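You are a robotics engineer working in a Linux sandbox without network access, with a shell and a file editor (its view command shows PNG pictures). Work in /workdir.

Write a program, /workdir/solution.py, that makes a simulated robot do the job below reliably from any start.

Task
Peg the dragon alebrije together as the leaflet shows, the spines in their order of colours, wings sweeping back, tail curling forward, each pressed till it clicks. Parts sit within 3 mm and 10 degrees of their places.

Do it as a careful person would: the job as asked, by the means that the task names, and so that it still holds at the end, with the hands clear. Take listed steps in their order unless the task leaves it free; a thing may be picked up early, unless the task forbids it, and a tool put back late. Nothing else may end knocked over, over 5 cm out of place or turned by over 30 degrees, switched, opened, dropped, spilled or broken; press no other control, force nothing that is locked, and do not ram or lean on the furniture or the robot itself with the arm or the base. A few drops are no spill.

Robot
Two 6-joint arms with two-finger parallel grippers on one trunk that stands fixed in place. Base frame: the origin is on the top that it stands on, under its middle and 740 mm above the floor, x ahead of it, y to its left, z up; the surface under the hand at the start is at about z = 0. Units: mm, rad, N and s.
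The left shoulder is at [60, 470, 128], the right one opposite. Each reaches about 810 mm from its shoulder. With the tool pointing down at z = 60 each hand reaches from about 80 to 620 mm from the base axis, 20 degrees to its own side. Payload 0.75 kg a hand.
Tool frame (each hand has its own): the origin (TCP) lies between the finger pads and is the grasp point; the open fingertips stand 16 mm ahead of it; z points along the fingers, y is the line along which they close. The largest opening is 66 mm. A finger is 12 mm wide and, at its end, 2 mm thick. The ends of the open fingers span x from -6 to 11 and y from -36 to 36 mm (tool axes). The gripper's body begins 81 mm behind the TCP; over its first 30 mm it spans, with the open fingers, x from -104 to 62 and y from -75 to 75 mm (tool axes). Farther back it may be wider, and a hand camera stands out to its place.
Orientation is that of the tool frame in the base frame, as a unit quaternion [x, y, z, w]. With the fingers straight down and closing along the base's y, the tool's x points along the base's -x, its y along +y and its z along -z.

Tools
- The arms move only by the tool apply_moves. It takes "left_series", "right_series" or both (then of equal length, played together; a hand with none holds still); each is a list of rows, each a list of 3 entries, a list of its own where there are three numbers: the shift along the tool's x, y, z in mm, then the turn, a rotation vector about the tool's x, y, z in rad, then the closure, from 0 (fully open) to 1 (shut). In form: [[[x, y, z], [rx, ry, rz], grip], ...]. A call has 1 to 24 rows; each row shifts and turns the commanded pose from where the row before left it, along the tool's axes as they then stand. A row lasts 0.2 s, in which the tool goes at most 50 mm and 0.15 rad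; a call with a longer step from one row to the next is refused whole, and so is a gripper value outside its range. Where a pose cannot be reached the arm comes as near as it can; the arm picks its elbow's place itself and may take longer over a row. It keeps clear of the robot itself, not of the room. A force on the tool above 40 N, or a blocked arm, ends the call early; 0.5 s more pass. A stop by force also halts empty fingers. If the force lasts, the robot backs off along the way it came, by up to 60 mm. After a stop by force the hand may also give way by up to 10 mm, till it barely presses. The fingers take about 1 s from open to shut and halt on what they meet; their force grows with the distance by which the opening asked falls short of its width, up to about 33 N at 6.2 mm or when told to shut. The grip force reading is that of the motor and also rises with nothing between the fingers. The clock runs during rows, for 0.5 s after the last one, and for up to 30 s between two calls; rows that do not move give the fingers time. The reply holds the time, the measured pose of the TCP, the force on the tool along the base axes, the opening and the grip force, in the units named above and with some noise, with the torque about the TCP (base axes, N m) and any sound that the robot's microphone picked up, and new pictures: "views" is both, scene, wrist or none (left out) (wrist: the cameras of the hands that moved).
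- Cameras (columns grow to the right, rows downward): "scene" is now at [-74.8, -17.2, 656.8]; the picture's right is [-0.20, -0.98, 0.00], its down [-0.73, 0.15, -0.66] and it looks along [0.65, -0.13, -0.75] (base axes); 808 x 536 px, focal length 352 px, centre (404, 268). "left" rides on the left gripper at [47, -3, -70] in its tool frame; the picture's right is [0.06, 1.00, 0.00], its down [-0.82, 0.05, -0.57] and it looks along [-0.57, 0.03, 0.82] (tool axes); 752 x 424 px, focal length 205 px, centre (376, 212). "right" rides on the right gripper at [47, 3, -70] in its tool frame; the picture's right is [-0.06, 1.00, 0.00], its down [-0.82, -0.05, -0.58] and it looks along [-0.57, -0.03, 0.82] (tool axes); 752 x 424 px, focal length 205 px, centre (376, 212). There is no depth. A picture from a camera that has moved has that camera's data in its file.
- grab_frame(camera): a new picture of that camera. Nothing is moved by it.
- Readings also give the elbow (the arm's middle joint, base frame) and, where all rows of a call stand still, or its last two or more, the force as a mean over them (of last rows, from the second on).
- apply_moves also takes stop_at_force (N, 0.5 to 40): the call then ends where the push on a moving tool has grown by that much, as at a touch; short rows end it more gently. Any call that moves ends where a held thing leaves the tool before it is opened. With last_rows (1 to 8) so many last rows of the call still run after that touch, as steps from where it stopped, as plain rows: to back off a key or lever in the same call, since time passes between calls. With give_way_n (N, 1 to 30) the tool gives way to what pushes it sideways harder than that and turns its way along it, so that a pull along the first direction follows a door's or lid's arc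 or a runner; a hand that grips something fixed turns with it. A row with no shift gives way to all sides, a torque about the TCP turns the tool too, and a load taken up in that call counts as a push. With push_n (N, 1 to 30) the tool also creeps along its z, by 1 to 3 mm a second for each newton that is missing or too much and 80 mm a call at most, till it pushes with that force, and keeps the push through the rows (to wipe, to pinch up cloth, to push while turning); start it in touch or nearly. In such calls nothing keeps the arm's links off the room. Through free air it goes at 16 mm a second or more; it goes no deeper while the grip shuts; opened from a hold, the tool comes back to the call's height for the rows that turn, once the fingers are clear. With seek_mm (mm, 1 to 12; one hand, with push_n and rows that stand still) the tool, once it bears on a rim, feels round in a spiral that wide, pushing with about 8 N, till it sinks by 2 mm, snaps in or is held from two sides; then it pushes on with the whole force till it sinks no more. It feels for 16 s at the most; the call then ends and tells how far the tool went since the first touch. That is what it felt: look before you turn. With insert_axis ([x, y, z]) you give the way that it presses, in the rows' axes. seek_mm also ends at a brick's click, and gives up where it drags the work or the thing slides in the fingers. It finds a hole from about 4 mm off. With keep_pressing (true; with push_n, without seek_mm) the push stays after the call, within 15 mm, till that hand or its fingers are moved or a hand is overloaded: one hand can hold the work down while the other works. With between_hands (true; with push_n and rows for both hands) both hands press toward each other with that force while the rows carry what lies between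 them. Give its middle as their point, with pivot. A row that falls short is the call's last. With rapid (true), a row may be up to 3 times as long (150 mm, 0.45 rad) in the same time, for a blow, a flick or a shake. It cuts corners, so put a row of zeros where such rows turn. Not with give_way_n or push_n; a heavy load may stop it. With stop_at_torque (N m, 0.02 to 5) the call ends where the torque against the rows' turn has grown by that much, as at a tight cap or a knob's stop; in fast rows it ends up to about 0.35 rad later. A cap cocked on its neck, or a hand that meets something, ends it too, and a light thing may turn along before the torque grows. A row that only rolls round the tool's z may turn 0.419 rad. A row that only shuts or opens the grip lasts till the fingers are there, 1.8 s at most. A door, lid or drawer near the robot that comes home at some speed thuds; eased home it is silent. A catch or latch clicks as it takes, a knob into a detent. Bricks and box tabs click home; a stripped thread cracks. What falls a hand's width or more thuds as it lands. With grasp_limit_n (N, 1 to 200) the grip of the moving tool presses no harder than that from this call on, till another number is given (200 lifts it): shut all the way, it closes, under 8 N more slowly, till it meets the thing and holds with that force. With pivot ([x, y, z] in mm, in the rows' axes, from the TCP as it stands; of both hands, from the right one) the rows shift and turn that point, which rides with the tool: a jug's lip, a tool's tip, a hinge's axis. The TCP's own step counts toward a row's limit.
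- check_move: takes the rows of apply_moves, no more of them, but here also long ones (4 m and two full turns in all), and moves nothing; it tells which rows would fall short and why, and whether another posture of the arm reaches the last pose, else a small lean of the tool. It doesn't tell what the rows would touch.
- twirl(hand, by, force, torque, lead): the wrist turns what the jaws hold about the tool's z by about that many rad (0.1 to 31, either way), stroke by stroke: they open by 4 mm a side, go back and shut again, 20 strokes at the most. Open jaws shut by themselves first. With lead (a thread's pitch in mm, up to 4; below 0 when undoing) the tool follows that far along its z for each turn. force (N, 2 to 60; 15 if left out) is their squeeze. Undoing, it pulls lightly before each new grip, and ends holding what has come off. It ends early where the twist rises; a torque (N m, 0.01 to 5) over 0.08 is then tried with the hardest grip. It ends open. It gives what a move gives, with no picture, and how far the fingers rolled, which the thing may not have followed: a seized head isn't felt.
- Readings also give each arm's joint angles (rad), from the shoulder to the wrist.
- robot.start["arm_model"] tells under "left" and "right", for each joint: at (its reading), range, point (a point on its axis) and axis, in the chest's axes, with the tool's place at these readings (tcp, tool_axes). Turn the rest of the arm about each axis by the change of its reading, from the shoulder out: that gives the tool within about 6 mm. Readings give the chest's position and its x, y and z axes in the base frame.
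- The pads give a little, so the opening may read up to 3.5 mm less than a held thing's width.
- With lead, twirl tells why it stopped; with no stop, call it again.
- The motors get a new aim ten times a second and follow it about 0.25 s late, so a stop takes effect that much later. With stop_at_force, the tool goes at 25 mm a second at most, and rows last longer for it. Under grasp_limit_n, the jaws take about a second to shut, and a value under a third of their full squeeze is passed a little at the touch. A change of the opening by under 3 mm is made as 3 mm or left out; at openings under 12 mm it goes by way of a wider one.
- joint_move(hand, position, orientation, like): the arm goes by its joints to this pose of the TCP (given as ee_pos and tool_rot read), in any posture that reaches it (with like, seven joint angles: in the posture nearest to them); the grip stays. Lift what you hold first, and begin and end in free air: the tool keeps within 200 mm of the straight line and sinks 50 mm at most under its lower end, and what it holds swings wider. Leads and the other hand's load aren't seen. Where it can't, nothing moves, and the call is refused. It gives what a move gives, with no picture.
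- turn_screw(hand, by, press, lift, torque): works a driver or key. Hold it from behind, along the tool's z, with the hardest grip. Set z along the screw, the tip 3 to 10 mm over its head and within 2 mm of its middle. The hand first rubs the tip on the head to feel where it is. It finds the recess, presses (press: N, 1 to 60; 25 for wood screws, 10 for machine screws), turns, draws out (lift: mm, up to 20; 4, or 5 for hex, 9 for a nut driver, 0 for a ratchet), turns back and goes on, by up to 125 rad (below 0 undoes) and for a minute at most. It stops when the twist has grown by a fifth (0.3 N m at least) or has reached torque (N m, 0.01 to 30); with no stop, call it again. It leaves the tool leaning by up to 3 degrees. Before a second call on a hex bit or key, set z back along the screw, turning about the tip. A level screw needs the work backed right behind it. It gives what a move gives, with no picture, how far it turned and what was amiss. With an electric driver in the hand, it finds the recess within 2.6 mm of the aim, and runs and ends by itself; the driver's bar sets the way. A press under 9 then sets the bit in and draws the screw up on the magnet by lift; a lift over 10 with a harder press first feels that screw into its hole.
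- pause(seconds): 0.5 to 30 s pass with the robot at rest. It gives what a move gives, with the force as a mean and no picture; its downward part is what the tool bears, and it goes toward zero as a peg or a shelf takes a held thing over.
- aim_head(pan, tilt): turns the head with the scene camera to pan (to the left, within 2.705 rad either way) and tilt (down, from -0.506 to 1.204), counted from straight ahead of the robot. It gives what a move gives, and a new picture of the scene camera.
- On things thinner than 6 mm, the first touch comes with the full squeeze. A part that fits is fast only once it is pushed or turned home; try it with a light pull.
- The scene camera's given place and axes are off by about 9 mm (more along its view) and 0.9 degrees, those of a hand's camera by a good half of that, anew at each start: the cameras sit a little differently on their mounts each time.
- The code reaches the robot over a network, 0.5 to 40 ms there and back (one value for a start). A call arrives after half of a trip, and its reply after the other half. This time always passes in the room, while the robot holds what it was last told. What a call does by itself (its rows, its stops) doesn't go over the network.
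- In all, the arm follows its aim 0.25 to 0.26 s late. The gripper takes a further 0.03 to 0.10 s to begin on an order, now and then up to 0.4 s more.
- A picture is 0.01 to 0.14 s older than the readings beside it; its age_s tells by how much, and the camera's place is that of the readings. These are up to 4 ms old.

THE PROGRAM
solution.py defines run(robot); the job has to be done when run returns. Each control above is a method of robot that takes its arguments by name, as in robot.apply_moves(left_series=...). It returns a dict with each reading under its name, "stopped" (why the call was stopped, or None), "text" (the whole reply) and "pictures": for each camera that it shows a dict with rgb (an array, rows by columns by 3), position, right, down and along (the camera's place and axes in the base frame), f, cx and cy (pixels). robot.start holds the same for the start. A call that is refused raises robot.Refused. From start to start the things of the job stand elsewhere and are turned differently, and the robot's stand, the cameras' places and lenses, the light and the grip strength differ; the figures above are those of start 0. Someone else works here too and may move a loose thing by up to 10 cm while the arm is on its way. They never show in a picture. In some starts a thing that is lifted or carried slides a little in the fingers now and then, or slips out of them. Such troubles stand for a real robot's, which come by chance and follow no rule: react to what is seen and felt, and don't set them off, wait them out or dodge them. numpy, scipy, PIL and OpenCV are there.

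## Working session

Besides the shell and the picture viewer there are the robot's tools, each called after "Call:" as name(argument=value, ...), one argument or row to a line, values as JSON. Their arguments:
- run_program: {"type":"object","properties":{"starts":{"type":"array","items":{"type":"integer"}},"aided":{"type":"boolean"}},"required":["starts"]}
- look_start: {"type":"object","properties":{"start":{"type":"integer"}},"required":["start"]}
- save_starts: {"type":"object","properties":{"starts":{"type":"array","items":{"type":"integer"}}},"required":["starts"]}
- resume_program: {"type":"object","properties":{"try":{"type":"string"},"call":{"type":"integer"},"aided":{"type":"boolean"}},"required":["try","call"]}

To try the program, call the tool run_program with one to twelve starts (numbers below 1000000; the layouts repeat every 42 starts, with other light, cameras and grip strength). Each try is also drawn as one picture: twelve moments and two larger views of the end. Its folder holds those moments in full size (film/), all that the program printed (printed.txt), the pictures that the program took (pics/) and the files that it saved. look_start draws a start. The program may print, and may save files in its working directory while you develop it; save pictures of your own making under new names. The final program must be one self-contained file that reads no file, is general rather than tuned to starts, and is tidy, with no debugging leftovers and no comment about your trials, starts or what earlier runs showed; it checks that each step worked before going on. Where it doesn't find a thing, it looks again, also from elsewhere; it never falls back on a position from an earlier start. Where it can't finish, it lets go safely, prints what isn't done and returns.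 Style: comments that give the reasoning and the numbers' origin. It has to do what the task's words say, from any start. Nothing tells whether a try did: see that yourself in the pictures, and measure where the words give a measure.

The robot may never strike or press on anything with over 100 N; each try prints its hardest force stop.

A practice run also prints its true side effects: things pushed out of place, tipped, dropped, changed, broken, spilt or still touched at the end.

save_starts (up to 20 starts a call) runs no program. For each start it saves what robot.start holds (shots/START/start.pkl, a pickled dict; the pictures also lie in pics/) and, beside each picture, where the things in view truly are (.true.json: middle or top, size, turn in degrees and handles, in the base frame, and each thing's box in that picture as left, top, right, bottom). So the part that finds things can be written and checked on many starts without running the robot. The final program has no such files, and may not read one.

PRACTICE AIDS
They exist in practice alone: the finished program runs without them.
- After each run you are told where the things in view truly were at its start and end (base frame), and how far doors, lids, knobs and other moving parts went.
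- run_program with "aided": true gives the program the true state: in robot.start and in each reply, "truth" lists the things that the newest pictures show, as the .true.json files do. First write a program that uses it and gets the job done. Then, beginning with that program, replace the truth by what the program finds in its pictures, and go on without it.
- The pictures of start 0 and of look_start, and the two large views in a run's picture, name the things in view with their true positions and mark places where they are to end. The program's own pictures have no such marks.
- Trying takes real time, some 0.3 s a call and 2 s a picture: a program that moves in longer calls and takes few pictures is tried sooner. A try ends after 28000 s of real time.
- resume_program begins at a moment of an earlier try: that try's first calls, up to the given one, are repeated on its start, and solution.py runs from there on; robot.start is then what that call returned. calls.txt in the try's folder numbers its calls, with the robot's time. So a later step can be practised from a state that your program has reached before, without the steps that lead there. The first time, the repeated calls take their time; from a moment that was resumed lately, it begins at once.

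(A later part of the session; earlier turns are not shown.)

```bash
cd /workdir && cat src/b2_survey.py src/c_rig.py
```

```text
# ---------------------------------------------------------------------------
# Finding things anywhere on the table, to about 2 cm
# ---------------------------------------------------------------------------

OAK = np.array([150.0, 117.0, 78.0])  # the top's colour in plain light
HUES = {"red": 356, "orange": 21, "yellow": 45, "green": 118, "blue": 226, "purple": 280, "pink": 333}


def lattice(xs, ys):
    return np.stack(np.meshgrid(xs, ys), -1).reshape(-1, 2).astype(float)


def ramp(value, low, high):
    return np.clip((value - low) / (high - low), 0, 1)


class Cues:
    """Maps of a picture, each from 0 to 1, with the colour cast taken out by way of the table top."""

    def __init__(self, view):
        uv = view.project(np.pad(lattice(range(100, 520, 6), range(-520, 520, 6)), ((0, 0), (0, 1))))
        top = view.sample(uv[view.holds(uv)])
        like_oak = (top[:, 0] > 1.1 * top[:, 1]) & (top[:, 1] > 1.15 * top[:, 2]) & (top[:, 2] > 0.35 * top[:, 0])
        rgb = view.rgb * np.float32(OAK / (np.median(top[like_oak], 0) if like_oak.sum() > 50 else OAK))
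        self.hue, self.saturation, value = cv2.split(cv2.cvtColor(rgb / 255, cv2.COLOR_RGB2HSV))
        lit = ramp(value, 0.22, 0.32)  # the arms are darker than that
        # Wood has a hue of 33 degrees and a saturation under 0.62.
        needed = np.where(self.hue_off(36) < 26, 0.68, 0.33)
        self.paint = lit * ramp(self.saturation - needed, -0.06, 0.06)
        self.teal = self.paint * ramp(self.hue_off(184), 30, 18)
        self.paper = ramp(value, 0.45, 0.55) * ramp(self.saturation, 0.25, 0.17)
        self.wood = lit * (1 - self.paint) * ramp(self.saturation, 0.25, 0.33)
        pale = ramp(cv2.GaussianBlur(yellowness(rgb), (0, 0), 0.8) - yellowness(OAK), 0.008, 0.035)
        self.board = self.wood * pale + 0.5 * (1 - self.wood)  # what is not wood may hide either

    def hue_off(self, hue):
        return np.abs((self.hue - hue + 180) % 360 - 180)


def search(view, layers, around, within, swing):
    """Best place for a flat template, so many mm and rad from a pose, and its rating.

    Each layer is (cue map, height, points, weight): the mean of the cue at these points counts so much.
    """
    cell, radius = 4.0, 66  # in mm, and in cells: the leaflet's template is the widest
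    steps = cell * np.arange(-int(within / cell) - radius, int(within / cell) + radius + 1)
    x, y = np.meshgrid(around[0, 3] + steps, around[1, 3] + steps)
    maps = []
    for cue, height, _, _ in layers:
        uv = view.project(np.stack([x, y, np.full_like(x, height)], -1))
        maps.append(view.sample(uv, cv2.GaussianBlur(np.float32(cue), (0, 0), 0.8)) * view.holds(uv))
    best = -np.inf, None
    for yaw in yaw_of(around) + np.arange(-swing, swing, 0.06):
        rating = 0
        for image, (_, _, points, weight) in zip(maps, layers):
            kernel = np.zeros((2 * radius + 1, 2 * radius + 1), np.float32)
            columns, rows = (np.rint(points @ turn(z=yaw)[:2, :2].T / cell).astype(int) + radius).T
            np.add.at(kernel, (rows, columns), weight / len(points))
            rating = rating + cv2.matchTemplate(image, kernel, cv2.TM_CCORR)
        i, j = np.unravel_index(np.argmax(rating), rating.shape)
        if rating[i, j] > best[0]:
            best = rating[i, j], on_table(x[0, j + radius], y[i + radius, 0], wrap(yaw))
    return best


def dragon_template(cues):
    points = lattice(range(-184, 185, 4), range(-72, 73, 4))
    x, y = points.T
    beyond = np.hypot(np.maximum(np.abs(y) - np.interp(x, *SECTIONS[:, :2].T), 0), np.maximum(np.abs(x) - 158, 0))
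    head, inside, outside = x < -63, beyond == 0, (beyond > 10) & (beyond < 26)
    # Teal is the ground between the painted dots; the slots have cream rings.
    skin = cv2.morphologyEx(np.float32(cues.teal), cv2.MORPH_CLOSE, np.ones((7, 7), np.uint8))
    cream = ramp(cues.saturation, 0.4, 0.25) * skin
    return [(skin, 100, points[head & inside], 0.35), (skin, 65, points[~head & inside], 0.65),
            (skin, 100, points[head & outside], -0.25), (skin, 65, points[~head & outside], -0.35),
            (cream, 120, SLOTS[7:11, :2], 0.15), (cream, 86, SLOTS[:7, :2], 0.15)]


def board_template(cues, standing):
    """The pale top and the paint of the parts that still stand on it, given as points of the board's frame."""
    points = lattice(range(-124, 125, 4), range(-84, 85, 4))
    beyond = np.maximum(np.abs(points[:, 0]) - 100, np.abs(points[:, 1]) - 60)
    layers = [(cues.board, 12, points[beyond < -2], 1.0), (cues.board, 12, points[beyond > 6], -1.0)]
    for height in np.unique(standing[:, 2]):
        level = standing[standing[:, 2] == height, :2]
        layers.append((cues.paint * (1 - cues.teal), height, level, 0.4 * len(level) / len(standing)))
    return layers


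def leaflet_template(cues):
    """The sheet's foot, 420 mm long; the frame lies on its middle, with y away from the robot."""
    beside = np.r_[lattice(range(-250, -221, 4), range(0, 40, 4)), lattice(range(222, 251, 4), range(0, 40, 4))]
    return [(cues.wood, 20, lattice(range(-204, 205, 4), range(-4, 30, 4)), -0.6),
            (cues.paper, 20, lattice(range(-204, 205, 4), range(-4, 30, 4)), 0.6),
            (cues.paper, 0, lattice(range(-204, 205, 4), range(-30, -4, 4)), -0.6), (cues.paper, 0, beside, -0.4)]


# ---------------------------------------------------------------------------
# The arms, and what is learnt about their errors
# ---------------------------------------------------------------------------


class Trouble(Exception):
    """A step did not go as planned; the job looks round and takes it up again."""


class Arm:
    """One arm. Its "read" poses are those of the motors; "true" ones are corrected by the cameras."""

    def __init__(self, rig, name, first):
        start = rig.robot.start
        model = start["arm_model"][name]
        points = np.array(model["point"], float)
        self.rig, self.name = rig, name
        self.side = 1 if name == "left" else -1
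        self.errors = slice(first, first + 13)  # in the filter: 6 joint offsets, the camera's mount and lens
        self.shoulder = points[1] + start["chest position"]
        self.upper, self.fore = np.linalg.norm(points[3] - points[1]), np.linalg.norm(points[5] - points[3])
        self.hand = np.linalg.norm(model["tcp"] - points[5])
        upper = points[3] - points[1]
        self.crank = np.arctan2(upper @ np.cross(model["axis"][1], [0, 0, 1]), upper[2]) - model["at"][1]
        self.take(start)
        self.command, self.grip, self.lags = self.read, 0.0, []
        self.mount = inv(self.read) @ camera_pose(start["pictures"][name])
        self.fingers = inv(self.mount)  # in the camera's frame

    def take(self, reply):
        axes = Rotation.from_quat(reply[self.name + "_tool_rot"]).as_matrix()
        self.read = frame(axes, reply[self.name + "_ee_pos"])
        self.opening, self.angles = reply[self.name + "_grip_width"], list(reply[self.name + "_joint angles"])
        self.force = np.array(reply.get(self.name + "_mean force", reply[self.name + "_force"]), float)

    def forward(self, q):
        T = shift(*self.shoulder) @ turn(z=q[0]) @ turn(y=q[1] + self.crank) @ shift(z=self.upper)
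        T = T @ turn(y=q[2] - self.crank) @ shift(z=self.fore)
        return T @ turn(z=q[3]) @ turn(y=q[4]) @ turn(z=q[5]) @ shift(z=self.hand)

    def joints(self, T):
        """Elbow-up joint angles for a pose; beyond reach, those of the stretched arm."""
        wrist = carry(T, [0, 0, -self.hand]) - self.shoulder
        bend = (wrist @ wrist - self.upper ** 2 - self.fore ** 2) / (2 * self.upper * self.fore)
        bend = np.arccos(np.clip(bend, -1, 1))
        lean = (np.arctan2(np.hypot(*wrist[:2]), wrist[2])
                - np.arctan2(self.fore * np.sin(bend), self.upper + self.fore * np.cos(bend)))
        azimuth = np.arctan2(wrist[1], wrist[0])
        M = (turn(z=azimuth) @ turn(y=lean + bend))[:3, :3].T @ T[:3, :3]
        return np.array([azimuth, lean - self.crank, bend + self.crank, np.arctan2(M[1, 2], M[0, 2]),
                         np.arccos(np.clip(M[2, 2], -1, 1)), np.arctan2(M[2, 1], -M[2, 0])])

    def slack(self, T):
        """Least room (rad) to a joint's limit, the stretched elbow or the straight wrist."""
        q = self.joints(T)
        return min(q[1] + 1.8, 1.22 - q[1], q[2] - 0.4, 3.1 - q[2], 2.0 - abs(q[3]),
                   q[4] - 0.15, 2.199 - q[4], 3.05 - abs(q[5]))

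    def camera(self, read=None, state=None):
        read = self.read if read is None else read
        error = (self.rig.state if state is None else state)[self.errors]
        q = self.joints(read)
        return self.forward(q + error[:6]) @ inv(self.forward(q)) @ read @ self.mount @ from6(error[6:12])

    def tool(self, read=None):
        return self.camera(read) @ self.fingers

    def reading_for(self, target):
        read = target
        for _ in range(3):
            read = read @ inv(self.tool(read)) @ target
        return read

    def view(self, picture):
        return View(picture, self.camera(), self.zoom)

    @property
    def zoom(self):
        return 1 + self.rig.state[self.errors][-1]

    def links(self, T):
        """Shoulder, elbow and wrist."""
        azimuth, lean = self.joints(T)[:2] + [0, self.crank]
        up = np.array([np.cos(azimuth) * np.sin(lean), np.sin(azimuth) * np.sin(lean), np.cos(lean)])
        return np.array([self.shoulder, self.shoulder + self.upper * up, carry(T, [0, 0, -self.hand])])

    def path(self, start, goals, stride=30.0, swing=0.13):
        """Poses along straight lines through the goals; the wrist turns the way that its joints allow."""
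        poses = []
        for goal in goals:
            q0, q1, way = self.joints(start), self.joints(goal), goal[:3, 3] - start[:3, 3]
            direct = to6(inv(start) @ goal)
            by_joints = max(np.linalg.norm(direct[3:]), abs(q1[5] - q0[5])) > 0.6

            def between(share):
                turned = self.forward(q0 + share * (q1 - q0)) if by_joints and share < 1 else start @ from6(share * direct)
                return frame(turned[:3, :3], start[:3, 3] + share * way)

            probe = [between(s) for s in np.linspace(0, 1, 7)]
            turning = 6 * max(np.linalg.norm(to6(inv(a) @ b)[3:]) for a, b in zip(probe, probe[1:]))
            count = int(np.ceil(max(np.linalg.norm(way) / stride, turning / swing) - 0.01))
            poses += [between(k / count) for k in range(1, count + 1)]
            start = goal
        return poses

    def rows(self, goals, stride=30.0, swing=0.13):
        rows, here = [], self.command
        for pose in self.path(here, goals, stride, swing):
            step = to6(inv(here) @ pose)
            step[:3] = step[:3].round(1)  # as the robot rounds them
            rows.append([step[:3].tolist(), step[3:].tolist(), self.grip])
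            here = here @ from6(step)
        return rows

    def still(self, count):
        return [[[0, 0, 0], [0, 0, 0], self.grip] for _ in range(count)]

    def play(self, rows, look=False, **options):
        """Send rows, 24 to a call. After a stop, the command is taken to be where the tool is."""
        for k in range(0, len(rows), 24):
            views = "wrist" if look and k + 24 >= len(rows) else "none"
            reply = self.rig.call("apply_moves", views=views, **{self.name + "_series": rows[k:k + 24]}, **options)
            for row in rows[k:k + 24]:
                self.command = self.command @ from6(row[0] + row[1])
            if reply["stopped"]:
                self.command = self.read
                raise Trouble(f"the {self.name} arm was stopped ({reply['stopped']})")
        return reply

    def move(self, *targets, stride=30.0, rest=1, **options):
        return self.play(self.rows([self.reading_for(t) for t in targets], stride) + self.still(rest), **options)

    def jump(self, command):
        """A short move by the joints. Unlike rows, which scatter by a millimetre, it repeats to 0.2 mm."""
        command = frame(command[:3, :3], command[:3, 3].round())  # the robot takes whole millimetres
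        reply = self.rig.call("joint_move", hand=self.name, position=command[:3, 3].tolist(), like=self.angles,
                              orientation=Rotation.from_matrix(command[:3, :3]).as_quat().round(4).tolist())
        self.command = self.read if reply["stopped"] else command
        if reply["stopped"]:
            raise Trouble(f"the {self.name} arm was stopped ({reply['stopped']})")

    def lower(self, command):
        """Come down on a pose from above and from one side, so that friction leaves the same lag each time."""
        out = command[:2, 3] - self.shoulder[:2]
        self.jump(shift(*3 * np.array([out[1], -out[0]]) / np.linalg.norm(out), 16) @ command)
        self.jump(command)

    def hover(self, target, point, within):
        """Bring the tool to a true pose, with its given point (tool frame) less than so many mm off sideways."""
        # Friction leaves the tool up to a centimetre high or low, much as it did at the last hover near here.
        read, goal, log = self.reading_for(target), carry(target, point), []
        q = self.joints(read)
        lag = next((lag for place, lag in self.lags[::-1] if np.linalg.norm(place - goal) < 130), None)
        command = shift(z=4) @ read if lag is None else self.forward(q + lag) @ inv(self.forward(q)) @ read
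        for attempt in range(7):
            self.lower(command)
            error, tilt = goal - carry(self.tool(), point), to6(target @ inv(self.tool()))[3:]
            log.append(error.round(1).tolist())
            if np.linalg.norm(error) > 14 or np.linalg.norm(tilt) > 0.09:
                raise Trouble(f"something is in the {self.name} hand's way")
            if attempt < 2 and np.linalg.norm(tilt) > 0.012:
                command = frame(turn(*tilt)[:3, :3] @ command[:3, :3],
                                self.command[:3, 3] + target[:3, 3] - self.tool()[:3, 3])
            elif np.linalg.norm(error[:2]) < within + 0.05 * attempt and -2.2 < error[2] < 1.5:
                break
            else:
                command = shift(*error) @ (self.command if attempt < 3 else command)
        self.lags.append((goal, wrap(self.joints(self.command) - self.joints(self.read))))
        dbg('  hover', log, np.degrees(tilt))

    def rise(self, height, **options):
        """Straight up after a descent: shoulder, elbow and wrist first turn back through their friction."""
        q = self.joints(self.command)
        self.jump(shift(z=4) @ self.forward(q + [0, -0.015, -0.018, 0, 0.008, 0]) @ inv(self.forward(q)) @ self.command)
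        self.jump(shift(z=14) @ self.command)
        return self.play(self.rows([self.towards(self.command, height - 18)], 20) + self.still(1), **options)

    def towards(self, T, height):
        """The pose so much higher, or as high as the arm reaches straight above it."""
        return next((shift(z=z) @ T for z in np.arange(height, 0, -5) if self.slack(shift(z=z) @ T) > 0), T)

    def open_to(self, width, **options):
        self.grip = float(np.clip(1 - width / 66, 0, 1))
        return self.play(self.still(2), **options)

    def look(self):
        return self.play(self.still(1), look=True)["pictures"][self.name]


class Rig:
    """The robot, with a Kalman filter over its errors and the places of the things on the table."""
    THINGS = {"dragon": slice(26, 29), "left board": slice(29, 32), "right board": slice(32, 35)}

    def __init__(self, robot):
        self.robot, self.clicks = robot, 0
        self.state = np.zeros(35)
        # The stated errors: a few degrees over the joints, half a degree and some mm in a camera's mount.
        arm = [0.015, 0.015, 0.015, 0.03, 0.03, 0.04] + [7] * 3 + [0.006] * 3 + [0.008]
        self.covariance = np.diag(np.array(arm * 2 + [30, 30, 0.2] * 3, float) ** 2)
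        self.left, self.right = self.arms = Arm(self, "left", 0), Arm(self, "right", 13)

    def call(self, name, **arguments):
        try:
            reply = getattr(self.robot, name)(**arguments)
        except self.robot.Refused as refusal:
            raise Trouble(f"the robot refused a move ({refusal})") from None
        self.clicks += "snap" in reply["text"]
        for arm in self.arms:
            if arm.name + "_ee_pos" in reply:
                arm.take(reply)
        return reply

    def place(self, thing):
        return on_table(*self.state[self.THINGS[thing]])

    def forget(self, thing, T=None):
        """Treat a thing as moved, to T if that is given."""
        part = self.THINGS[thing]
        if T is not None:
            self.state[part] = T[0, 3], T[1, 3], yaw_of(T)
        self.covariance[part, :] = self.covariance[:, part] = 0
        self.covariance[part, part] = np.diag([30.0, 30.0, 0.2]) ** 2

    def touch(self, thing):
        """A thing that was touched may have slid by a few millimetres."""
        part = self.THINGS[thing]
        self.covariance[part, part] += np.diag([2.0, 2.0, 0.015]) ** 2

    def update(self, eye, thing, seen, evidence):
        """Take in a thing's pose as seen in the frame of a camera .

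        Returns False where it fits no flat place on the table, as when the thing is tilted.
        """
        part, zoom, size = self.THINGS[thing], eye.zoom, len(self.state)

        def misfit(x):
            change = to6(inv(eye.camera(state=x) @ from6(x[size:]) @ seen) @ on_table(*x[part]))
            return evidence @ np.r_[change, (1 + x[eye.errors][-1]) / zoom - 1, 1]

        # A single camera pose scatters by about 0.3 mm and 0.1 degrees round the model.
        scatter = np.diag([0.35] * 3 + [0.002] * 3) ** 2
        for moved in (False, True):
            if moved:
                self.forget(thing, eye.camera() @ seen)
            x = self.state
            for _ in range(2):
                r, J = jacobian(misfit, np.r_[x, np.zeros(6)])
                H = J[:, :size]
                r = r + H @ (self.state - x)
                S = H @ self.covariance @ H.T + J[:, size:] @ scatter @ J[:, size:].T + np.eye(7)
                gain = self.covariance @ H.T @ np.linalg.inv(S)
                x = self.state - gain @ r
            if r @ np.linalg.solve(S, r) < 27:  # chi-square of 7 values, passed once in 3000
                self.state, self.covariance = x, self.covariance - gain @ S @ gain.T
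                return True
        return False

    def spread(self, eye, thing):
        """Standard deviations of a thing's expected pose before a camera, allowing for a small push."""
        part, T = self.THINGS[thing], inv(eye.camera()) @ self.place(thing)
        _, J = jacobian(lambda x: to6(inv(eye.camera(state=x) @ T) @ on_table(*x[part])), self.state)
        return np.sqrt(np.diag(J @ self.covariance @ J.T) + np.array([8, 8, 0.7, 0.004, 0.004, 0.05]) ** 2)
```

```bash
cd /workdir && cat src/d_room.py
```

```text
# ---------------------------------------------------------------------------
# The parts. A part's frame lies on its shoulder, z up the peg, x toward the dragon's tail.
# ---------------------------------------------------------------------------

PEG = 14.0  # length of every peg
SEAT = 1.1  # a clicked part's shoulder lies so far above the slot's black bottom edge in SLOTS


class Part:
    """One part: its socket on the board, its slot in the dragon, its outline (x, z) and how it is taken."""

    def __init__(self, name, board, socket, slot, outline, thickness, grip, yaws, opening, top, lean=0.0, pitch=0.0):
        self.name, self.board, self.socket, self.slot = name, board, socket, slot
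        self.thickness, self.opening, self.top = thickness, opening, top
        # The pads' middle lies 2.5 mm from the TCP toward the camera. Pitch lifts the camera.
        self.grasps = [shift(grip[0], 0, grip[1]) @ turn(z=yaw) @ turn(y=pitch) @ DOWN @ shift(-2.5) for yaw in yaws]
        # Top-heavy parts lean in their loose sockets, about the peg's middle.
        self.lean = shift(z=-PEG / 2) @ turn(y=lean) @ shift(z=PEG / 2)
        corners = np.array(outline, float)
        rim = np.concatenate([np.linspace(a, b, int(np.linalg.norm(b - a) / 7) + 2) for a, b in zip(corners, corners[1:])])
        self.balls = np.c_[rim[:, 0], np.zeros(len(rim)), rim[:, 1], np.full(len(rim), thickness / 2)]
        self.state, self.held = "board", None  # then "hand", "slot" and, after the click, "home"

    def standing(self, board):
        return board @ shift(*self.socket, BOARD[0, 2]) @ self.lean

    def seated(self, dragon):
        return dragon @ shift(*SLOTS[self.slot])


SPINE_SOCKETS = [(-50, 30), (-25, -30), (50, 30), (75, -30), (-75, -30), (0, 30), (25, -30)]


def leaflet_steps():
    """The parts in the leaflet's order. Outlines and sockets are measured from hand pictures."""
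    parts = [Part(f"{colour} spine", "left board", SPINE_SOCKETS[k], k, [(-7, 4), (-7, h - 15), (0, h - 4), (7, h - 15), (7, 4)],
                  8, (0, 23), (0, np.pi), 24, (0, h))
             for k, (colour, h) in enumerate(zip(HUES, (34, 40, 45, 47, 45, 40, 34)))]
    # The horns stand only 27 mm apart, so the fingers close along the body, with the other horn between them.
    parts += [Part("horn", "right board", socket, slot, [(0, 6), (0, 40)], 12, (0, 24), (np.pi / 2,), 26, (0, 46))
              for socket, slot in (((25, -35), 8), ((75, -35), 7))]
    # Ears, tail and wings are taken high, so that the gripper's rail and camera pass over their tall neighbours.
    parts += [Part("ear", "right board", socket, slot, [(-4, 4), (-10, 28), (0, 53), (10, 28), (4, 4)],
                   7, (0, 31), (0, np.pi), 17, (0, 56)) for socket, slot in (((-25, -35), 9), ((-75, -35), 10))]
    parts.append(Part("tail", "right board", (50, 30), 11, [(0, 6), (2, 18), (28, 52), (36, 78), (26, 96), (12, 98)],
                      12, (6, 33), (0, np.pi), 24, (12, 104), lean=0.052, pitch=0.05))
    wing = [(-10, 3), (-14, 41), (0, 70), (30, 89), (64, 85), (73, 60), (64, 34), (8, 3)]
    parts += [Part("wing", "right board", socket, slot, wing, 7, (0, 38), (0, np.pi), 17, (7, 82), lean=0.07, pitch=0.05)
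              for socket, slot in (((-75, 45), 13), ((-75, 5), 12))]
    return parts


# ---------------------------------------------------------------------------
# The room, as balls (x, y, z, radius), and the hand, as boxes
# ---------------------------------------------------------------------------


def placed(T, balls):
    return np.c_[carry(T, balls[:, :3]), balls[:, 3]]


def string_of_balls(a, b, radius):
    count = int(np.linalg.norm(np.subtract(b, a)) / (0.7 * radius)) + 2
    return np.c_[np.linspace(a, b, count), np.full(count, radius)]


DRAGON = np.array([[x, 0, ridge - width + 3, width] for x, width, ridge in SECTIONS]
                  + [[x, y, z, r] for x in (-35, 100) for side in (-1, 1) for y, z, r in ((54 * side, 8, 18), (42 * side, 35, 16))])
BOARD_BALLS = np.c_[lattice(np.linspace(-91, 91, 14), np.linspace(-51, 51, 8)), np.full((112, 2), 9.0)]
# The sheet is 420 mm wide and 265 mm high and leans back by a quarter of that.
LEAFLET = np.array([[x, 0.25 * z + 10, z, 14] for x, z in lattice(np.linspace(-200, 200, 23), np.linspace(10, 255, 15))]
                   + [[x, y, 20, 20] for x, y in lattice((-190, 190), range(30, 190, 25))])
POLE = np.r_[string_of_balls((0, 0, 30), (-70, 0, 600), 30), [[0, 0, 0, 55]]]
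# From side views of the hand, in its frame: x from and to, half width in y (beyond the opening, for the first two), z.
HAND = np.array([[-14, 14, 13, -5, 18], [-33, 33, 25, -70, -5], [-26, 26, 78, -100, -68], [24, 76, 24, -110, -58],
                 [-118, -25, 36, -135, -86], [-42, 42, 42, -235, -95]], float)


def clearance(arm, T, balls, opening=30.0):
    """Least distance (mm) from the hand at a pose, and from its arm, to the balls."""
    width = HAND[:, 2] + opening / 2 * (np.arange(len(HAND)) < 2)
    low, high = np.c_[HAND[:, 0], -width, HAND[:, 3]], np.c_[HAND[:, 1], width, HAND[:, 4]]
    p = carry(inv(T), balls[:, :3])[:, None]
    distance = np.linalg.norm(p - np.clip(p, low, high), axis=2).min(1)
    joints = arm.links(T)
    for a, b in zip(joints, joints[1:]):
        share = np.clip((balls[:, :3] - a) @ (b - a) / ((b - a) @ (b - a)), 0, 1)
        distance = np.minimum(distance, np.linalg.norm(balls[:, :3] - a - share[:, None] * (b - a), axis=1) - 40)
    return (distance - balls[:, 3]).min()


def arm_balls(arm, T):
    shoulder, elbow, wrist = arm.links(T)
    hand = np.r_[string_of_balls((0, 0, -35), (0, 0, -200), 48), string_of_balls((0, -55, -85), (0, 55, -85), 28),
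                 string_of_balls((50, 0, -85), (-85, 0, -110), 36)]
    return np.r_[placed(T, hand), string_of_balls(shoulder, elbow, 45), string_of_balls(elbow, wrist, 42)]


# Where the body is narrow enough for the fingers: the rump and the snout, with the camera on the outer side.
RUMP, SNOUT = shift(138, 0, 62) @ turn(z=np.pi) @ DOWN, shift(-146, 0, 96) @ DOWN


def plan_slide(start, low, tall, holds, wanted, fault):
    """Cheapest way to slide the dragon to a good place, as a list of ((arm, grasp), poses); None if there is none.

    The body has to keep off the low balls, the hand off the tall ones. wanted(x, y, yaw) gives a
    rough extra cost of ending at many places at once; fault(pose) adds what only a slow test shows.
    """
    step, count = 15.0, 48
    x, y, yaw = np.meshgrid(start[0, 3] + step * np.arange(-16, 17), start[1, 3] + step * np.arange(-22, 23),
                            yaw_of(start) + 2 * np.pi / count * np.arange(count), indexing="ij")
    origin = (16, 22, 0)
    floor = lattice(range(-200, 800, 5), range(-700, 700, 5))

    def spot(p):
        return x + p[0] * np.cos(yaw) - p[1] * np.sin(yaw), y + p[0] * np.sin(yaw) + p[1] * np.cos(yaw)

    def distance_map(balls):
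        room = np.full(len(floor), np.inf)
        for ball in balls:
            room = np.minimum(room, np.hypot(*(floor - ball[:2]).T) - ball[3])
        return lambda u, v: ndimage.map_coordinates(room.reshape(280, 200), [v / 5 + 140, u / 5 + 40], order=1)

    to_low, to_tall = distance_map(low), distance_map(tall)
    # The table's front edge lies just behind the pole.
    room = np.min([np.minimum(to_low(*spot(ball)), spot(ball)[0] + 10) - ball[3] for ball in DRAGON], axis=0)
    toll = np.where(room > min(10, room[origin] - 3), 1 + np.maximum(30 - room, 0) / 6, np.inf)
    tolls = []
    for arm, grasp in holds:
        u, v = spot(grasp[:2, 3])
        out = np.hypot(u - arm.shoulder[0], v - arm.shoulder[1])
        roll = wrap(np.arctan2(v - arm.shoulder[1], u - arm.shoulder[0]) - yaw - yaw_of(grasp @ DOWN))
        aside = to_tall(u, v)
        free = (out > 200) & (out < 535) & (np.abs(roll) < 2.85) & (to_low(u, v) > 45)
        free &= aside > np.clip(aside[origin] - 3, 60, 88)  # the hand reaches 78 mm to the side
        tolls.append(np.where(free, toll, np.inf))
    tolls = np.array(tolls)
    # Costs are in mm of sliding: a step of yaw swings the ends by 20 mm, and a new grip counts as 200.
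    moves = [np.array(move) - 1 for move in np.ndindex(3, 3, 3) if move != (1, 1, 1)]
    lengths = [np.linalg.norm(move * [step, step, 20]) for move in moves]
    cost = np.full(tolls.shape, np.inf)
    cost[(slice(None),) + origin] = np.where(np.isfinite(tolls[(slice(None),) + origin]), 0, np.inf)
    for _ in range(80):
        before = cost.copy()
        for move, length in zip(moves, lengths):
            np.minimum(cost, np.roll(cost, move, axis=(1, 2, 3)) + length * tolls, out=cost)
        cost[:, [0, -1]] = cost[:, :, [0, -1]] = np.inf  # only the yaw wraps round
        cost = np.minimum(cost, np.where(np.isfinite(tolls), cost.min(0) + 200, np.inf))
        if np.array_equal(cost, before):
            break
    total = cost.min(0) + wanted(x, y, yaw) + 10 * (toll - 1)
    least, cell = np.inf, None
    for candidate in zip(*np.unravel_index(np.argsort(total, axis=None)[:1200], x.shape)):
        if total[candidate] >= least:
            break
        exact = total[candidate] + fault(on_table(x[candidate], y[candidate], yaw[candidate]))
        if exact < least:
            least, cell = exact, candidate
    if cell is None:
        return None
    hold, legs = np.argmin(cost[(slice(None),) + cell]), []
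    while cost[hold][cell] > 0:
        if not legs or legs[0][0] is not holds[hold]:
            legs.insert(0, (holds[hold], []))
        near = [tuple((cell - move) % x.shape) for move in moves]
        ways = [cost[hold][c] + length * tolls[hold][cell] for c, length in zip(near, lengths)]
        if min(ways) > cost[hold][cell] + 1e-6:
            hold = np.argmin(cost[(slice(None),) + cell])
        else:
            legs[0][1].insert(0, on_table(x[cell], y[cell], yaw[cell]))
            cell = near[np.argmin(ways)]
    return [leg for leg in legs if leg[1]]
```

```bash
cd /workdir && cat src/e_job.py | head -c 29000
```

```text
# ---------------------------------------------------------------------------
# The job
# ---------------------------------------------------------------------------

CRUISE = 255.0  # at this height of the TCP, a carried peg passes 20 mm over the finished dragon


def aim(point, yaw, pitch, distance):
    """Tool pose that shows a point in the free part of the hand's picture, above the fingers."""
    T = turn(z=yaw) @ DOWN @ turn(y=pitch)
    return shift(*(point - carry(T, np.array([47, 0, -70]) + distance * np.array([-np.sin(0.31), 0, np.cos(0.31)])))) @ T


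class Job:
    def __init__(self, robot):
        self.rig, self.parts = Rig(robot), leaflet_steps()
        self.left, self.right = self.rig.arms
        self.paint, self.leaflet = None, None
        self.bias = np.zeros(2)  # how far the head camera misplaces things
        self.holding = False  # whether the left hand holds the rump down

    # ----- where things are -----

    def arm_for(self, part):
        return self.left if part.board == "left board" else self.right

    def on_board(self, board):
        return [p for p in self.parts if p.board == board and p.state == "board"]

    def dragon_balls(self, D, parts=None):
        parts = [p for p in self.parts if p.state in ("slot", "home")] if parts is None else parts
        return np.concatenate([placed(D, DRAGON)] + [placed(p.seated(D), p.balls) for p in parts])

    def board_balls(self, board):
        B = self.rig.place(board)
        return np.concatenate([placed(B, BOARD_BALLS)] + [placed(p.standing(B), p.balls) for p in self.on_board(board)])

    def tall_balls(self):
        return POLE if self.leaflet is None else np.r_[POLE, placed(self.leaflet, LEAFLET)]

    def all_balls(self, arm):
        other = self.right if arm is self.left else self.left
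        return np.r_[self.tall_balls(), self.dragon_balls(self.rig.place("dragon")), self.board_balls("left board"),
                     self.board_balls("right board"), arm_balls(other, other.tool())]

    def rough_place(self, view, cues, thing, around, within, swing):
        if thing == "dragon":
            rating, T = search(view, dragon_template(cues), around, within, swing)
        else:
            spots = [(*p.socket, 36) for p in self.on_board(thing)]
            spots += [(p.socket[0] + 30, p.socket[1], 80) for p in self.on_board(thing) if p.top[1] > 80]
            rating, T = search(view, board_template(cues, np.array(spots).reshape(-1, 3)), around, within, swing)
        dbg('rough', thing, round(rating, 2), T[:2, 3], np.degrees(yaw_of(T)))
        return T if rating > 0.45 else None

    def survey(self):
        """Find everything with the head camera, the arms out of its way."""
        missing, found = {"dragon": 0, "left board": 340, "right board": -340}, {}
        for pan, tilt in ((0, 1.0), (0.5, 0.85), (-0.5, 0.85)):
            picture = self.rig.call("aim_head", pan=pan, tilt=tilt)["pictures"]["scene"]
            view = View(picture, shift(*-self.bias) @ camera_pose(picture))
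            cues = Cues(view)
            if pan == 0:
                rating, T = search(view, leaflet_template(cues), on_table(450, 0, -np.pi / 2), 280, 1.0)
                self.leaflet = T if rating > 0.25 else self.leaflet
            for thing, y in list(missing.items()):
                # At first a thing may be turned any way; later it has at most been pushed aside.
                around, within, swing = ((on_table(300, y, 0), 300, np.pi) if self.paint is None
                                         else (self.rig.place(thing), 200, 1.2))
                T = self.rough_place(view, cues, thing, around, within, swing)
                if T is not None:
                    found[thing] = T
                    del missing[thing]
            if not missing:
                return found
        if self.paint is None:
            raise Trouble("not found: " + ", ".join(missing))
        return found

    def observe(self, arm, thing, picture=None):
        """Measure a thing's place in a hand picture. Returns its pose as seen, or None."""
        picture = arm.look() if picture is None else picture
        view, T, spread = arm.view(picture), self.rig.place(thing), self.rig.spread(arm, thing)
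        unsure = np.hypot(*spread[:2]) > 25
        if thing != "dragon":
            empty = [p.socket for p in self.parts if p.board == thing and p.state != "board"]
            found = fit_board(view, T, spread, 34 if unsure else 14, empty)
        elif self.paint is not None:
            found = self.paint.fit(view, T, spread, 28 if unsure else 12)
        else:
            found = fit_slots(view, T, spread)
            if found is None and unsure:  # from afar, head and rump look much alike
                found = fit_slots(view, T @ turn(z=np.pi), spread)
                if found is not None:
                    self.rig.forget(thing, T @ turn(z=np.pi))
        if found is None:
            dbg('NOT SEEN', thing)
            return None
        seen = inv(view.pose) @ found[0]
        flat = self.rig.update(arm, thing, seen, found[1])
        dbg(arm.name, thing, 'innov', d6(inv(T) @ found[0]), flat, '->', self.rig.state[self.rig.THINGS[thing]] * [1, 1, 57.3])
        return arm.camera() @ seen if flat else None

    # ----- getting about -----

    def travel(self, arm, goal, look=False):
        """Up, across and down to a pose, round the leaflet, the pole and the other arm."""
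        def raised(T):
            top = arm.towards(T, CRUISE - T[2, 3])
            inward = np.r_[arm.shoulder[:2] - T[:2, 3], 0] / np.linalg.norm(arm.shoulder[:2] - T[:2, 3])
            high = [shift(*(d * inward + [0, 0, max(CRUISE - T[2, 3], 0)])) @ T for d in range(0, 100, 5)]
            return [top, next((T for T in high if arm.slack(T) > 0), top)]

        balls, goal = self.all_balls(arm), arm.reading_for(goal)
        up, down = raised(arm.command), raised(goal)[::-1]
        a, b = arm.joints(up[1]), arm.joints(down[0])
        best = -np.inf, None
        # Ways by one or two corners, each drawn in toward the shoulder.
        for corners in [()] + [((share, radius),) for radius in (400, 330, 260) for share in (0.5, 0.8, 0.2)] + [
                ((0, radius), (1, radius)) for radius in (400, 330, 260)]:
            via = []
            for share, radius in corners:
                q = a + share * (b - a)
                via.append(frame(arm.forward(q)[:3, :3], [*(arm.shoulder[:2] + radius * np.array([np.cos(q[0]), np.sin(q[0])])), CRUISE]))
            poses = arm.path(up[1], via + down[:1], 40, 0.25) + down[:1]
            room = min(min(clearance(arm, T, balls, arm.opening), 400 * (arm.slack(T) + 0.1)) for T in poses)
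            if room > best[0] + 3:
                best = room, via
            if room > 30:
                break
        dbg('  travel', arm.name, goal[:3, 3], 'room', round(best[0]), len(best[1]))
        reply = arm.play(arm.rows(up + best[1] + down + [goal]) + arm.still(1), look=look)
        return reply["pictures"][arm.name] if look else None

    def park(self, arm):
        goal = shift(290, arm.shoulder[1], 300) @ DOWN
        if np.linalg.norm(arm.read[:3, 3] - goal[:3, 3]) > 40:
            self.travel(arm, goal)

    def look_at(self, arm, point, yaw, pitch, distance):
        """A picture of a point from the free pose that comes nearest to the one asked for."""
        balls = self.all_balls(arm)
        changes = [(0.26 * i, 0.15 * j, 30 * k) for i in range(-11, 13) for j in range(-6, 3) for k in range(3)]
        for turned, tilted, farther in sorted(changes, key=lambda c: 0.4 * abs(c[0]) + abs(c[1]) + c[2] / 150):
            T = aim(point, yaw + turned, pitch + tilted, distance + farther)
            if arm.slack(T) > 0.08 and np.hypot(*(T[:2, 3] - arm.shoulder[:2])) > 150 and clearance(arm, T, balls, 66) > 30:
                return self.travel(arm, T, look=True)
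        raise Trouble(f"the {arm.name} hand has no place to look from")

    def across(self, arm, T):
        """The hand's yaw that lays a thing's length across the picture, with the camera on the near side."""
        out = np.arctan2(*(T[:2, 3] - arm.shoulder[:2])[::-1])
        return min((yaw_of(T) + side * np.pi / 2 for side in (-1, 1)), key=lambda yaw: abs(wrap(yaw - out)))

    # ----- getting to know the robot and the things -----

    def prepare(self):
        for arm in self.rig.arms:
            arm.move(shift(290, arm.shoulder[1], 300) @ DOWN)
        rough = self.survey()
        for thing, T in rough.items():
            self.rig.forget(thing, T)
        paint = Paint()
        for arm in sorted(self.rig.arms, key=lambda arm: np.linalg.norm(arm.shoulder - rough["dragon"][:3, 3])):
            board, shots = arm.name + " board", []
            # Views from differing sides and slants tell the joints' offsets from the camera's.
            for x, turned, pitch in ((-40, 0, 0.15), (30, 0, 0.15), (-10, -0.5 * arm.side, -0.35)):
                D = self.rig.place("dragon")
                picture = self.look_at(arm, carry(D, [x, 0, 100]), self.across(arm, D) + turned, pitch, 175)
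                shots.append((picture, arm.opening))
                seen = self.observe(arm, "dragon", picture)
                if seen is not None:
                    paint.learn(arm.view(picture), seen)
            for turned, pitch, opening in ((0, 0, 66), (np.pi / 2, 0, 40), (0, -0.4, 66)):
                B = self.rig.place(board)
                arm.open_to(opening)
                picture = self.look_at(arm, carry(B, [0, 0, 18]), yaw_of(B) + turned, pitch, 210)
                shots.append((picture, arm.opening))
                self.observe(arm, board, picture)
            fingers = find_fingers([(View(picture, arm.mount, arm.zoom), opening) for picture, opening in shots])
            if fingers is None:
                raise Trouble(f"the {arm.name} fingers were not found in their camera's pictures")
            arm.fingers = inv(arm.mount) @ fingers
            dbg('fingers', d6(fingers), 'cal', np.degrees(self.rig.state[arm.errors][:6]))
            self.park(arm)
        self.paint = paint
        self.bias = np.median([T[:2, 3] - self.rig.place(thing)[:2, 3] for thing, T in rough.items()], axis=0)
        if self.leaflet is not None:
            self.leaflet = shift(*-self.bias) @ self.leaflet

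    # ----- the dragon's place -----

    def needs_hold(self, part):
        """The head overhangs the front legs: a push of 10 N there tips the dragon."""
        return bool(SLOTS[part.slot, 0] < -60)

    def best_grasp(self, part, D):
        """The grasp with the most room at the board and at the dragon, and that room in mm."""
        arm, tall = self.arm_for(part), self.tall_balls()
        if self.needs_hold(part):
            tall = np.r_[tall, arm_balls(self.left, D @ RUMP)]
        earlier = self.dragon_balls(D, self.parts[:self.parts.index(part)])
        options = []
        for grasp in part.grasps if part.held is None else [inv(part.held)]:
            put = part.seated(D) @ grasp
            room = min(clearance(arm, put, tall), 150 * arm.slack(shift(z=65) @ put), 200 * (3.05 - abs(arm.joints(put)[5])))
            if self.needs_hold(part):
                room = min(room, 150 * self.left.slack(shift(z=90) @ D @ RUMP), clearance(self.left, D @ RUMP, self.tall_balls(), 66))
            if part.held is None:
                take = part.standing(self.rig.place(part.board)) @ grasp
                fixed = min(clearance(arm, take, self.tall_balls()), 150 * arm.slack(take))
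                room = min(room, clearance(arm, take, np.r_[earlier, tall[len(self.tall_balls()):]]), np.inf if fixed > 0 else fixed)
                options.append((min(room, fixed, 25) - 1e-3 * len(options), room, grasp))
            else:
                options.append((room, room, grasp))
        return max(options, key=lambda option: option[0])[1:]

    def plan_room(self, part, margin):
        """A slide to a place that suits this part and the others of its stage, if possible the next stage too."""
        stages = [[p for p in self.parts[k:m] if p.state in ("board", "hand")] for k, m in ((0, 7), (7, 11), (11, 14))]
        now = next(k for k, stage in enumerate(stages) if part in stage)
        stages = [stage for stage in stages[now:] if stage]

        def excess(stage, x, y, yaw):
            spots = [(self.arm_for(p), SLOTS[p.slot]) for p in stage] + [(self.left, RUMP[:3, 3])] * self.needs_hold(stage[0])
            return np.max([np.hypot(x + u * np.cos(yaw) - v * np.sin(yaw) - arm.shoulder[0],
                                    y + u * np.sin(yaw) + v * np.cos(yaw) - arm.shoulder[1]) - 560 + 0.35 * z
                           for arm, (u, v, z) in spots], axis=0)

        def beyond(x, y, yaw):
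            return len(stages) > 1 and excess(stages[1], x, y, yaw) > 0

        def wanted(x, y, yaw):
            own = excess(stages[0], x, y, yaw)
            return np.where(own < 10, 4 * np.maximum(own + 40, 0), np.inf) + 500 * beyond(x, y, yaw)  # a bent arm is stiffer

        def fault(D):
            if any(self.best_grasp(p, D)[0] < margin for p in stages[0][::-1]):
                return np.inf
            if len(stages) == 1 or beyond(D[0, 3], D[1, 3], yaw_of(D)):
                return 0
            return 500 * any(self.best_grasp(p, D)[0] < 0.8 * margin for p in stages[1][::-1])

        free = [arm for arm in self.rig.arms if not any(p.state == "hand" and self.arm_for(p) is arm for p in self.parts)]
        grasps = [RUMP] * (self.parts[11].state in ("board", "hand")) + [SNOUT] * (self.parts[7].state in ("board", "hand"))
        plates = np.array([[*arm.shoulder[:2], 0, 125] for arm in self.rig.arms])
        tall = self.tall_balls()
        low = np.r_[tall[tall[:, 2] < 190], plates, self.board_balls("left board"), self.board_balls("right board")]
        holds = [(arm, grasp) for arm in free for grasp in grasps]
        return holds and plan_slide(self.rig.place("dragon"), low, tall[tall[:, 2] > 110], holds, wanted, fault)

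    def grip_dragon(self, arm, grasp):
        arm.open_to(66)
        picture = self.travel(arm, shift(z=85) @ self.rig.place("dragon") @ grasp, look=True)
        self.confirm(arm, "dragon", picture)
        target = self.rig.place("dragon") @ grasp
        arm.move(shift(z=60) @ target, shift(z=20) @ target, stride=20)
        arm.hover(target, np.zeros(3), 2.5)
        arm.open_to(0)
        self.rig.touch("dragon")
        dbg('dragon grip', arm.opening, arm.force)
        if not 30 < arm.opening < 60:
            arm.open_to(66)
            raise Trouble("the dragon is not between the fingers")

    def let_go(self, arm):
        arm.open_to(66)
        self.rig.touch("dragon")
        self.holding = False
        return arm.rise(100, look=True)["pictures"][arm.name]

    def slide(self, arm, grasp, poses):
        self.park(self.right if arm is self.left else self.left)
        self.grip_dragon(arm, grasp)
        hold, lag = inv(self.rig.place("dragon")) @ arm.tool(), inv(arm.read) @ arm.command
        try:
            arm.play(arm.rows([arm.reading_for(D @ hold) @ lag for D in poses], 8, 0.05) + arm.still(2))
            dbg('slid', d6(inv(poses[-1] @ hold) @ arm.tool()), arm.force, arm.opening)
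        finally:
            D = arm.tool() @ inv(hold)
            picture = self.let_go(arm)
            self.rig.forget("dragon", D)
        self.confirm(arm, "dragon", picture)

    def make_room(self, part):
        for _ in range(4):
            stage = [p for p in self.parts if p.state in ("board", "hand") and self.arm_for(p) is self.arm_for(part)
                     and self.needs_hold(p) == self.needs_hold(part)]
            room = min(self.best_grasp(p, self.rig.place("dragon"))[0] for p in stage)
            dbg('room', part.name, round(room))
            if room > 8:
                return
            if self.holding:
                self.let_go(self.left)
            legs = self.plan_room(part, 22) or self.plan_room(part, 12)
            if not legs:
                break
            for (arm, grasp), poses in legs:
                dbg('SLIDE', arm.name, grasp[0, 3], len(poses), poses[-1][:2, 3], np.degrees(yaw_of(poses[-1])))
                self.slide(arm, grasp, poses)
        if self.best_grasp(part, self.rig.place("dragon"))[0] < 0:
            raise Trouble(f"there is no room to work on the {part.name}")

    def confirm(self, arm, thing, picture=None):
        """Like observe, but a thing that is not where it was is looked for."""
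        if self.observe(arm, thing, picture) is not None:
            return
        T = self.rig.place(thing)
        for turned in (0, 0.8):
            picture = self.look_at(arm, carry(T, [0, 0, 100 if thing == "dragon" else 18]), self.across(arm, T) + turned, 0, 220)
            if self.observe(arm, thing, picture) is not None:
                raise Trouble(f"the {thing} needed a second look")
        raise Trouble(f"the {thing} is not where it was")

    # ----- one part -----

    def pick(self, part):
        arm, grasp = self.arm_for(part), self.best_grasp(part, self.rig.place("dragon"))[1]

        def target(height):
            return shift(z=height) @ part.standing(self.rig.place(part.board)) @ grasp

        arm.open_to(part.opening)
        clear = max(p.top[1] for p in self.on_board(part.board)) + 45 - grasp[2, 3]
        self.confirm(arm, part.board, self.travel(arm, target(max(clear, 85)), look=True))
        arm.move(target(clear), target(40), stride=20)
        self.observe(arm, part.board)
        arm.hover(target(0), np.zeros(3), 0.9)
        arm.open_to(0)
        off = to6(inv(target(0)) @ arm.tool())
        dbg('closed', arm.opening, arm.force, d6(inv(target(0)) @ arm.tool()))
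        if abs(arm.opening - part.thickness + 1) > 3:
            arm.open_to(part.opening)
            raise Trouble(f"the {part.name} is not between the fingers")
        # The pads centre the part and lay it flat; along them it stays as it stood.
        part.held = inv(grasp @ from6(off * [1, 0, 1, 0, 1, 0]))
        part.state = "hand"
        picture = arm.rise(80, look=True)["pictures"][arm.name]
        self.rig.touch(part.board)
        self.observe(arm, part.board, picture)

    def insert(self, part):
        """Set the peg into its slot, feeling round a little where it meets the rim."""
        arm, tip = self.arm_for(part), carry(part.held, [0, 0, -PEG])

        def target(x, y, height):
            return part.seated(self.rig.place("dragon")) @ shift(x, y, height + PEG) @ inv(part.held)

        def where():
            return carry(inv(part.seated(self.rig.place("dragon"))) @ arm.tool(), tip)

        # Where the camera would look past an end of the dragon, the first look is taken from nearer its middle.
        eye = carry(inv(self.rig.place("dragon")) @ target(0, 0, 0), [47, 0, -70])[0]
        self.confirm(arm, "dragon", self.travel(arm, target(np.clip(eye, -140, 130) - eye, 0, 64), look=True))
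        arm.move(target(0, 0, 55), target(0, 0, 24), stride=20)
        for x, y in ((0, 0), (0, 0), (1.8, 0), (-1.8, 0), (0, 1.6), (0, -1.6)):
            self.observe(arm, "dragon")
            arm.hover(target(x, y, 3), tip, 0.55)
            log, step, free = [where()], -5 - where()[2], min(arm.force[2], 5)
            # The rim stops the tip about 1 mm below the slot's nominal height; friction alone may hold the arm up too.
            for _ in range(5):
                arm.jump(shift(z=step) @ arm.command)
                log += [where(), arm.force[2]]
                step = -2.5
                if where()[2] < -5 or (arm.force[2] > free + 5 and where()[2] > -3.5):
                    break
            dbg('PECK', part.name, (x, y), round(free), *log)
            self.rig.touch("dragon")
            if where()[2] < -5:
                return
            arm.rise(25)
        raise Trouble(f"the {part.name} did not find its slot")

    def push(self, arm, forces, depth):
        """Press harder and harder until a click; then take the load off again."""
        clicks, command, start = self.rig.clicks, arm.command, arm.tool()[2, 3]
        for force in forces:
            arm.play(arm.still(6), push_n=force)
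            dbg('  press', force, round(start - arm.tool()[2, 3], 1), arm.force, arm.opening)
            if self.rig.clicks > clicks or start - arm.tool()[2, 3] > depth:
                break
        arm.jump(shift(z=arm.tool()[2, 3] - start - 2) @ command)
        self.rig.touch("dragon")
        return self.rig.clicks > clicks

    def press_in_grip(self, part):
        arm = self.arm_for(part)
        left = (arm.tool() @ part.held)[2, 3] - SLOTS[part.slot, 2] - SEAT
        clicked = self.push(arm, (8, 13, 18, 24, 30), left + 4)
        arm.open_to(part.thickness + 9)
        part.state, part.held = "home" if clicked else "slot", None
        arm.rise(part.top[1] + 30)

    def press_on_top(self, part):
        """Where the part slips in the grip before it clicks, the shut fingertips press on its top."""
        arm, grasp = self.arm_for(part), self.best_grasp(part, self.rig.place("dragon"))[1]

        def target(height):
            return part.seated(self.rig.place("dragon")) @ shift(part.top[0], 0, part.top[1] + 18 + height) @ frame(
                (turn(z=yaw_of(grasp @ DOWN)) @ DOWN)[:3, :3]) @ shift(-2.5)

        if np.linalg.norm(arm.tool()[:2, 3] - target(0)[:2, 3]) > 25:
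            self.travel(arm, target(30))
        arm.move(target(30))
        arm.open_to(30)
        self.confirm(arm, "dragon")
        arm.open_to(0)
        arm.hover(target(8), np.array([2.5, 0, 18]), 0.7)
        if self.push(arm, (8, 14, 20, 25, 30), 16):
            part.state = "home"
        arm.rise(30)

    def hold_down(self, wanted):
        if wanted and not self.holding:
            self.park(self.right)
            self.grip_dragon(self.left, RUMP)
            command = self.left.command
            self.left.play(self.left.still(6), push_n=10, keep_pressing=True)
            dbg('hold', self.left.force, d6(inv(self.rig.place("dragon") @ RUMP) @ self.left.tool()))
            self.holding = True
        elif self.holding and not wanted:
            self.left.jump(self.left.command)
            self.let_go(self.left)

    def mount(self, part):
        arm = self.arm_for(part)
        if part.state != "slot":
            self.make_room(part)
        self.hold_down(self.needs_hold(part))
        if not self.holding:
            self.park(self.right if arm is self.left else self.left)
        if part.state == "board":
            self.pick(part)
        if part.state == "hand":
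            self.insert(part)
            self.press_in_grip(part)
        if part.state == "slot":
            self.press_on_top(part)
        if part.state != "home":
            raise Trouble(f"the {part.name} has not clicked")

    def recover(self):
        """Get clear, and see whether anything has been moved."""
        self.hold_down(False)
        for arm in self.rig.arms:
            arm.command = arm.read
            self.park(arm)
        for thing, T in self.survey().items():
            change = to6(inv(self.rig.place(thing)) @ T)
            dbg('survey', thing, d6(inv(self.rig.place(thing)) @ T))
            if np.linalg.norm(change[:2]) > 16 or abs(change[5]) > 0.13:
                self.rig.forget(thing, T)

    def work(self):
        self.prepare()
        for part in self.parts:
            for _ in range(4):
                dbg('=====', part.name, part.state)
                try:
                    self.mount(part)
                    break
                except Trouble as trouble:
                    print(f"{part.name}: {trouble}")
                    dbg('TROUBLE', trouble)
                    self.recover()
            else:
                break
        self.hold_down(False)
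        for arm in self.rig.arms:
            self.park(arm)
        print("not done:", [p.name for p in self.parts if p.state != "home"])


def run(robot):
    Job(robot).work()
```

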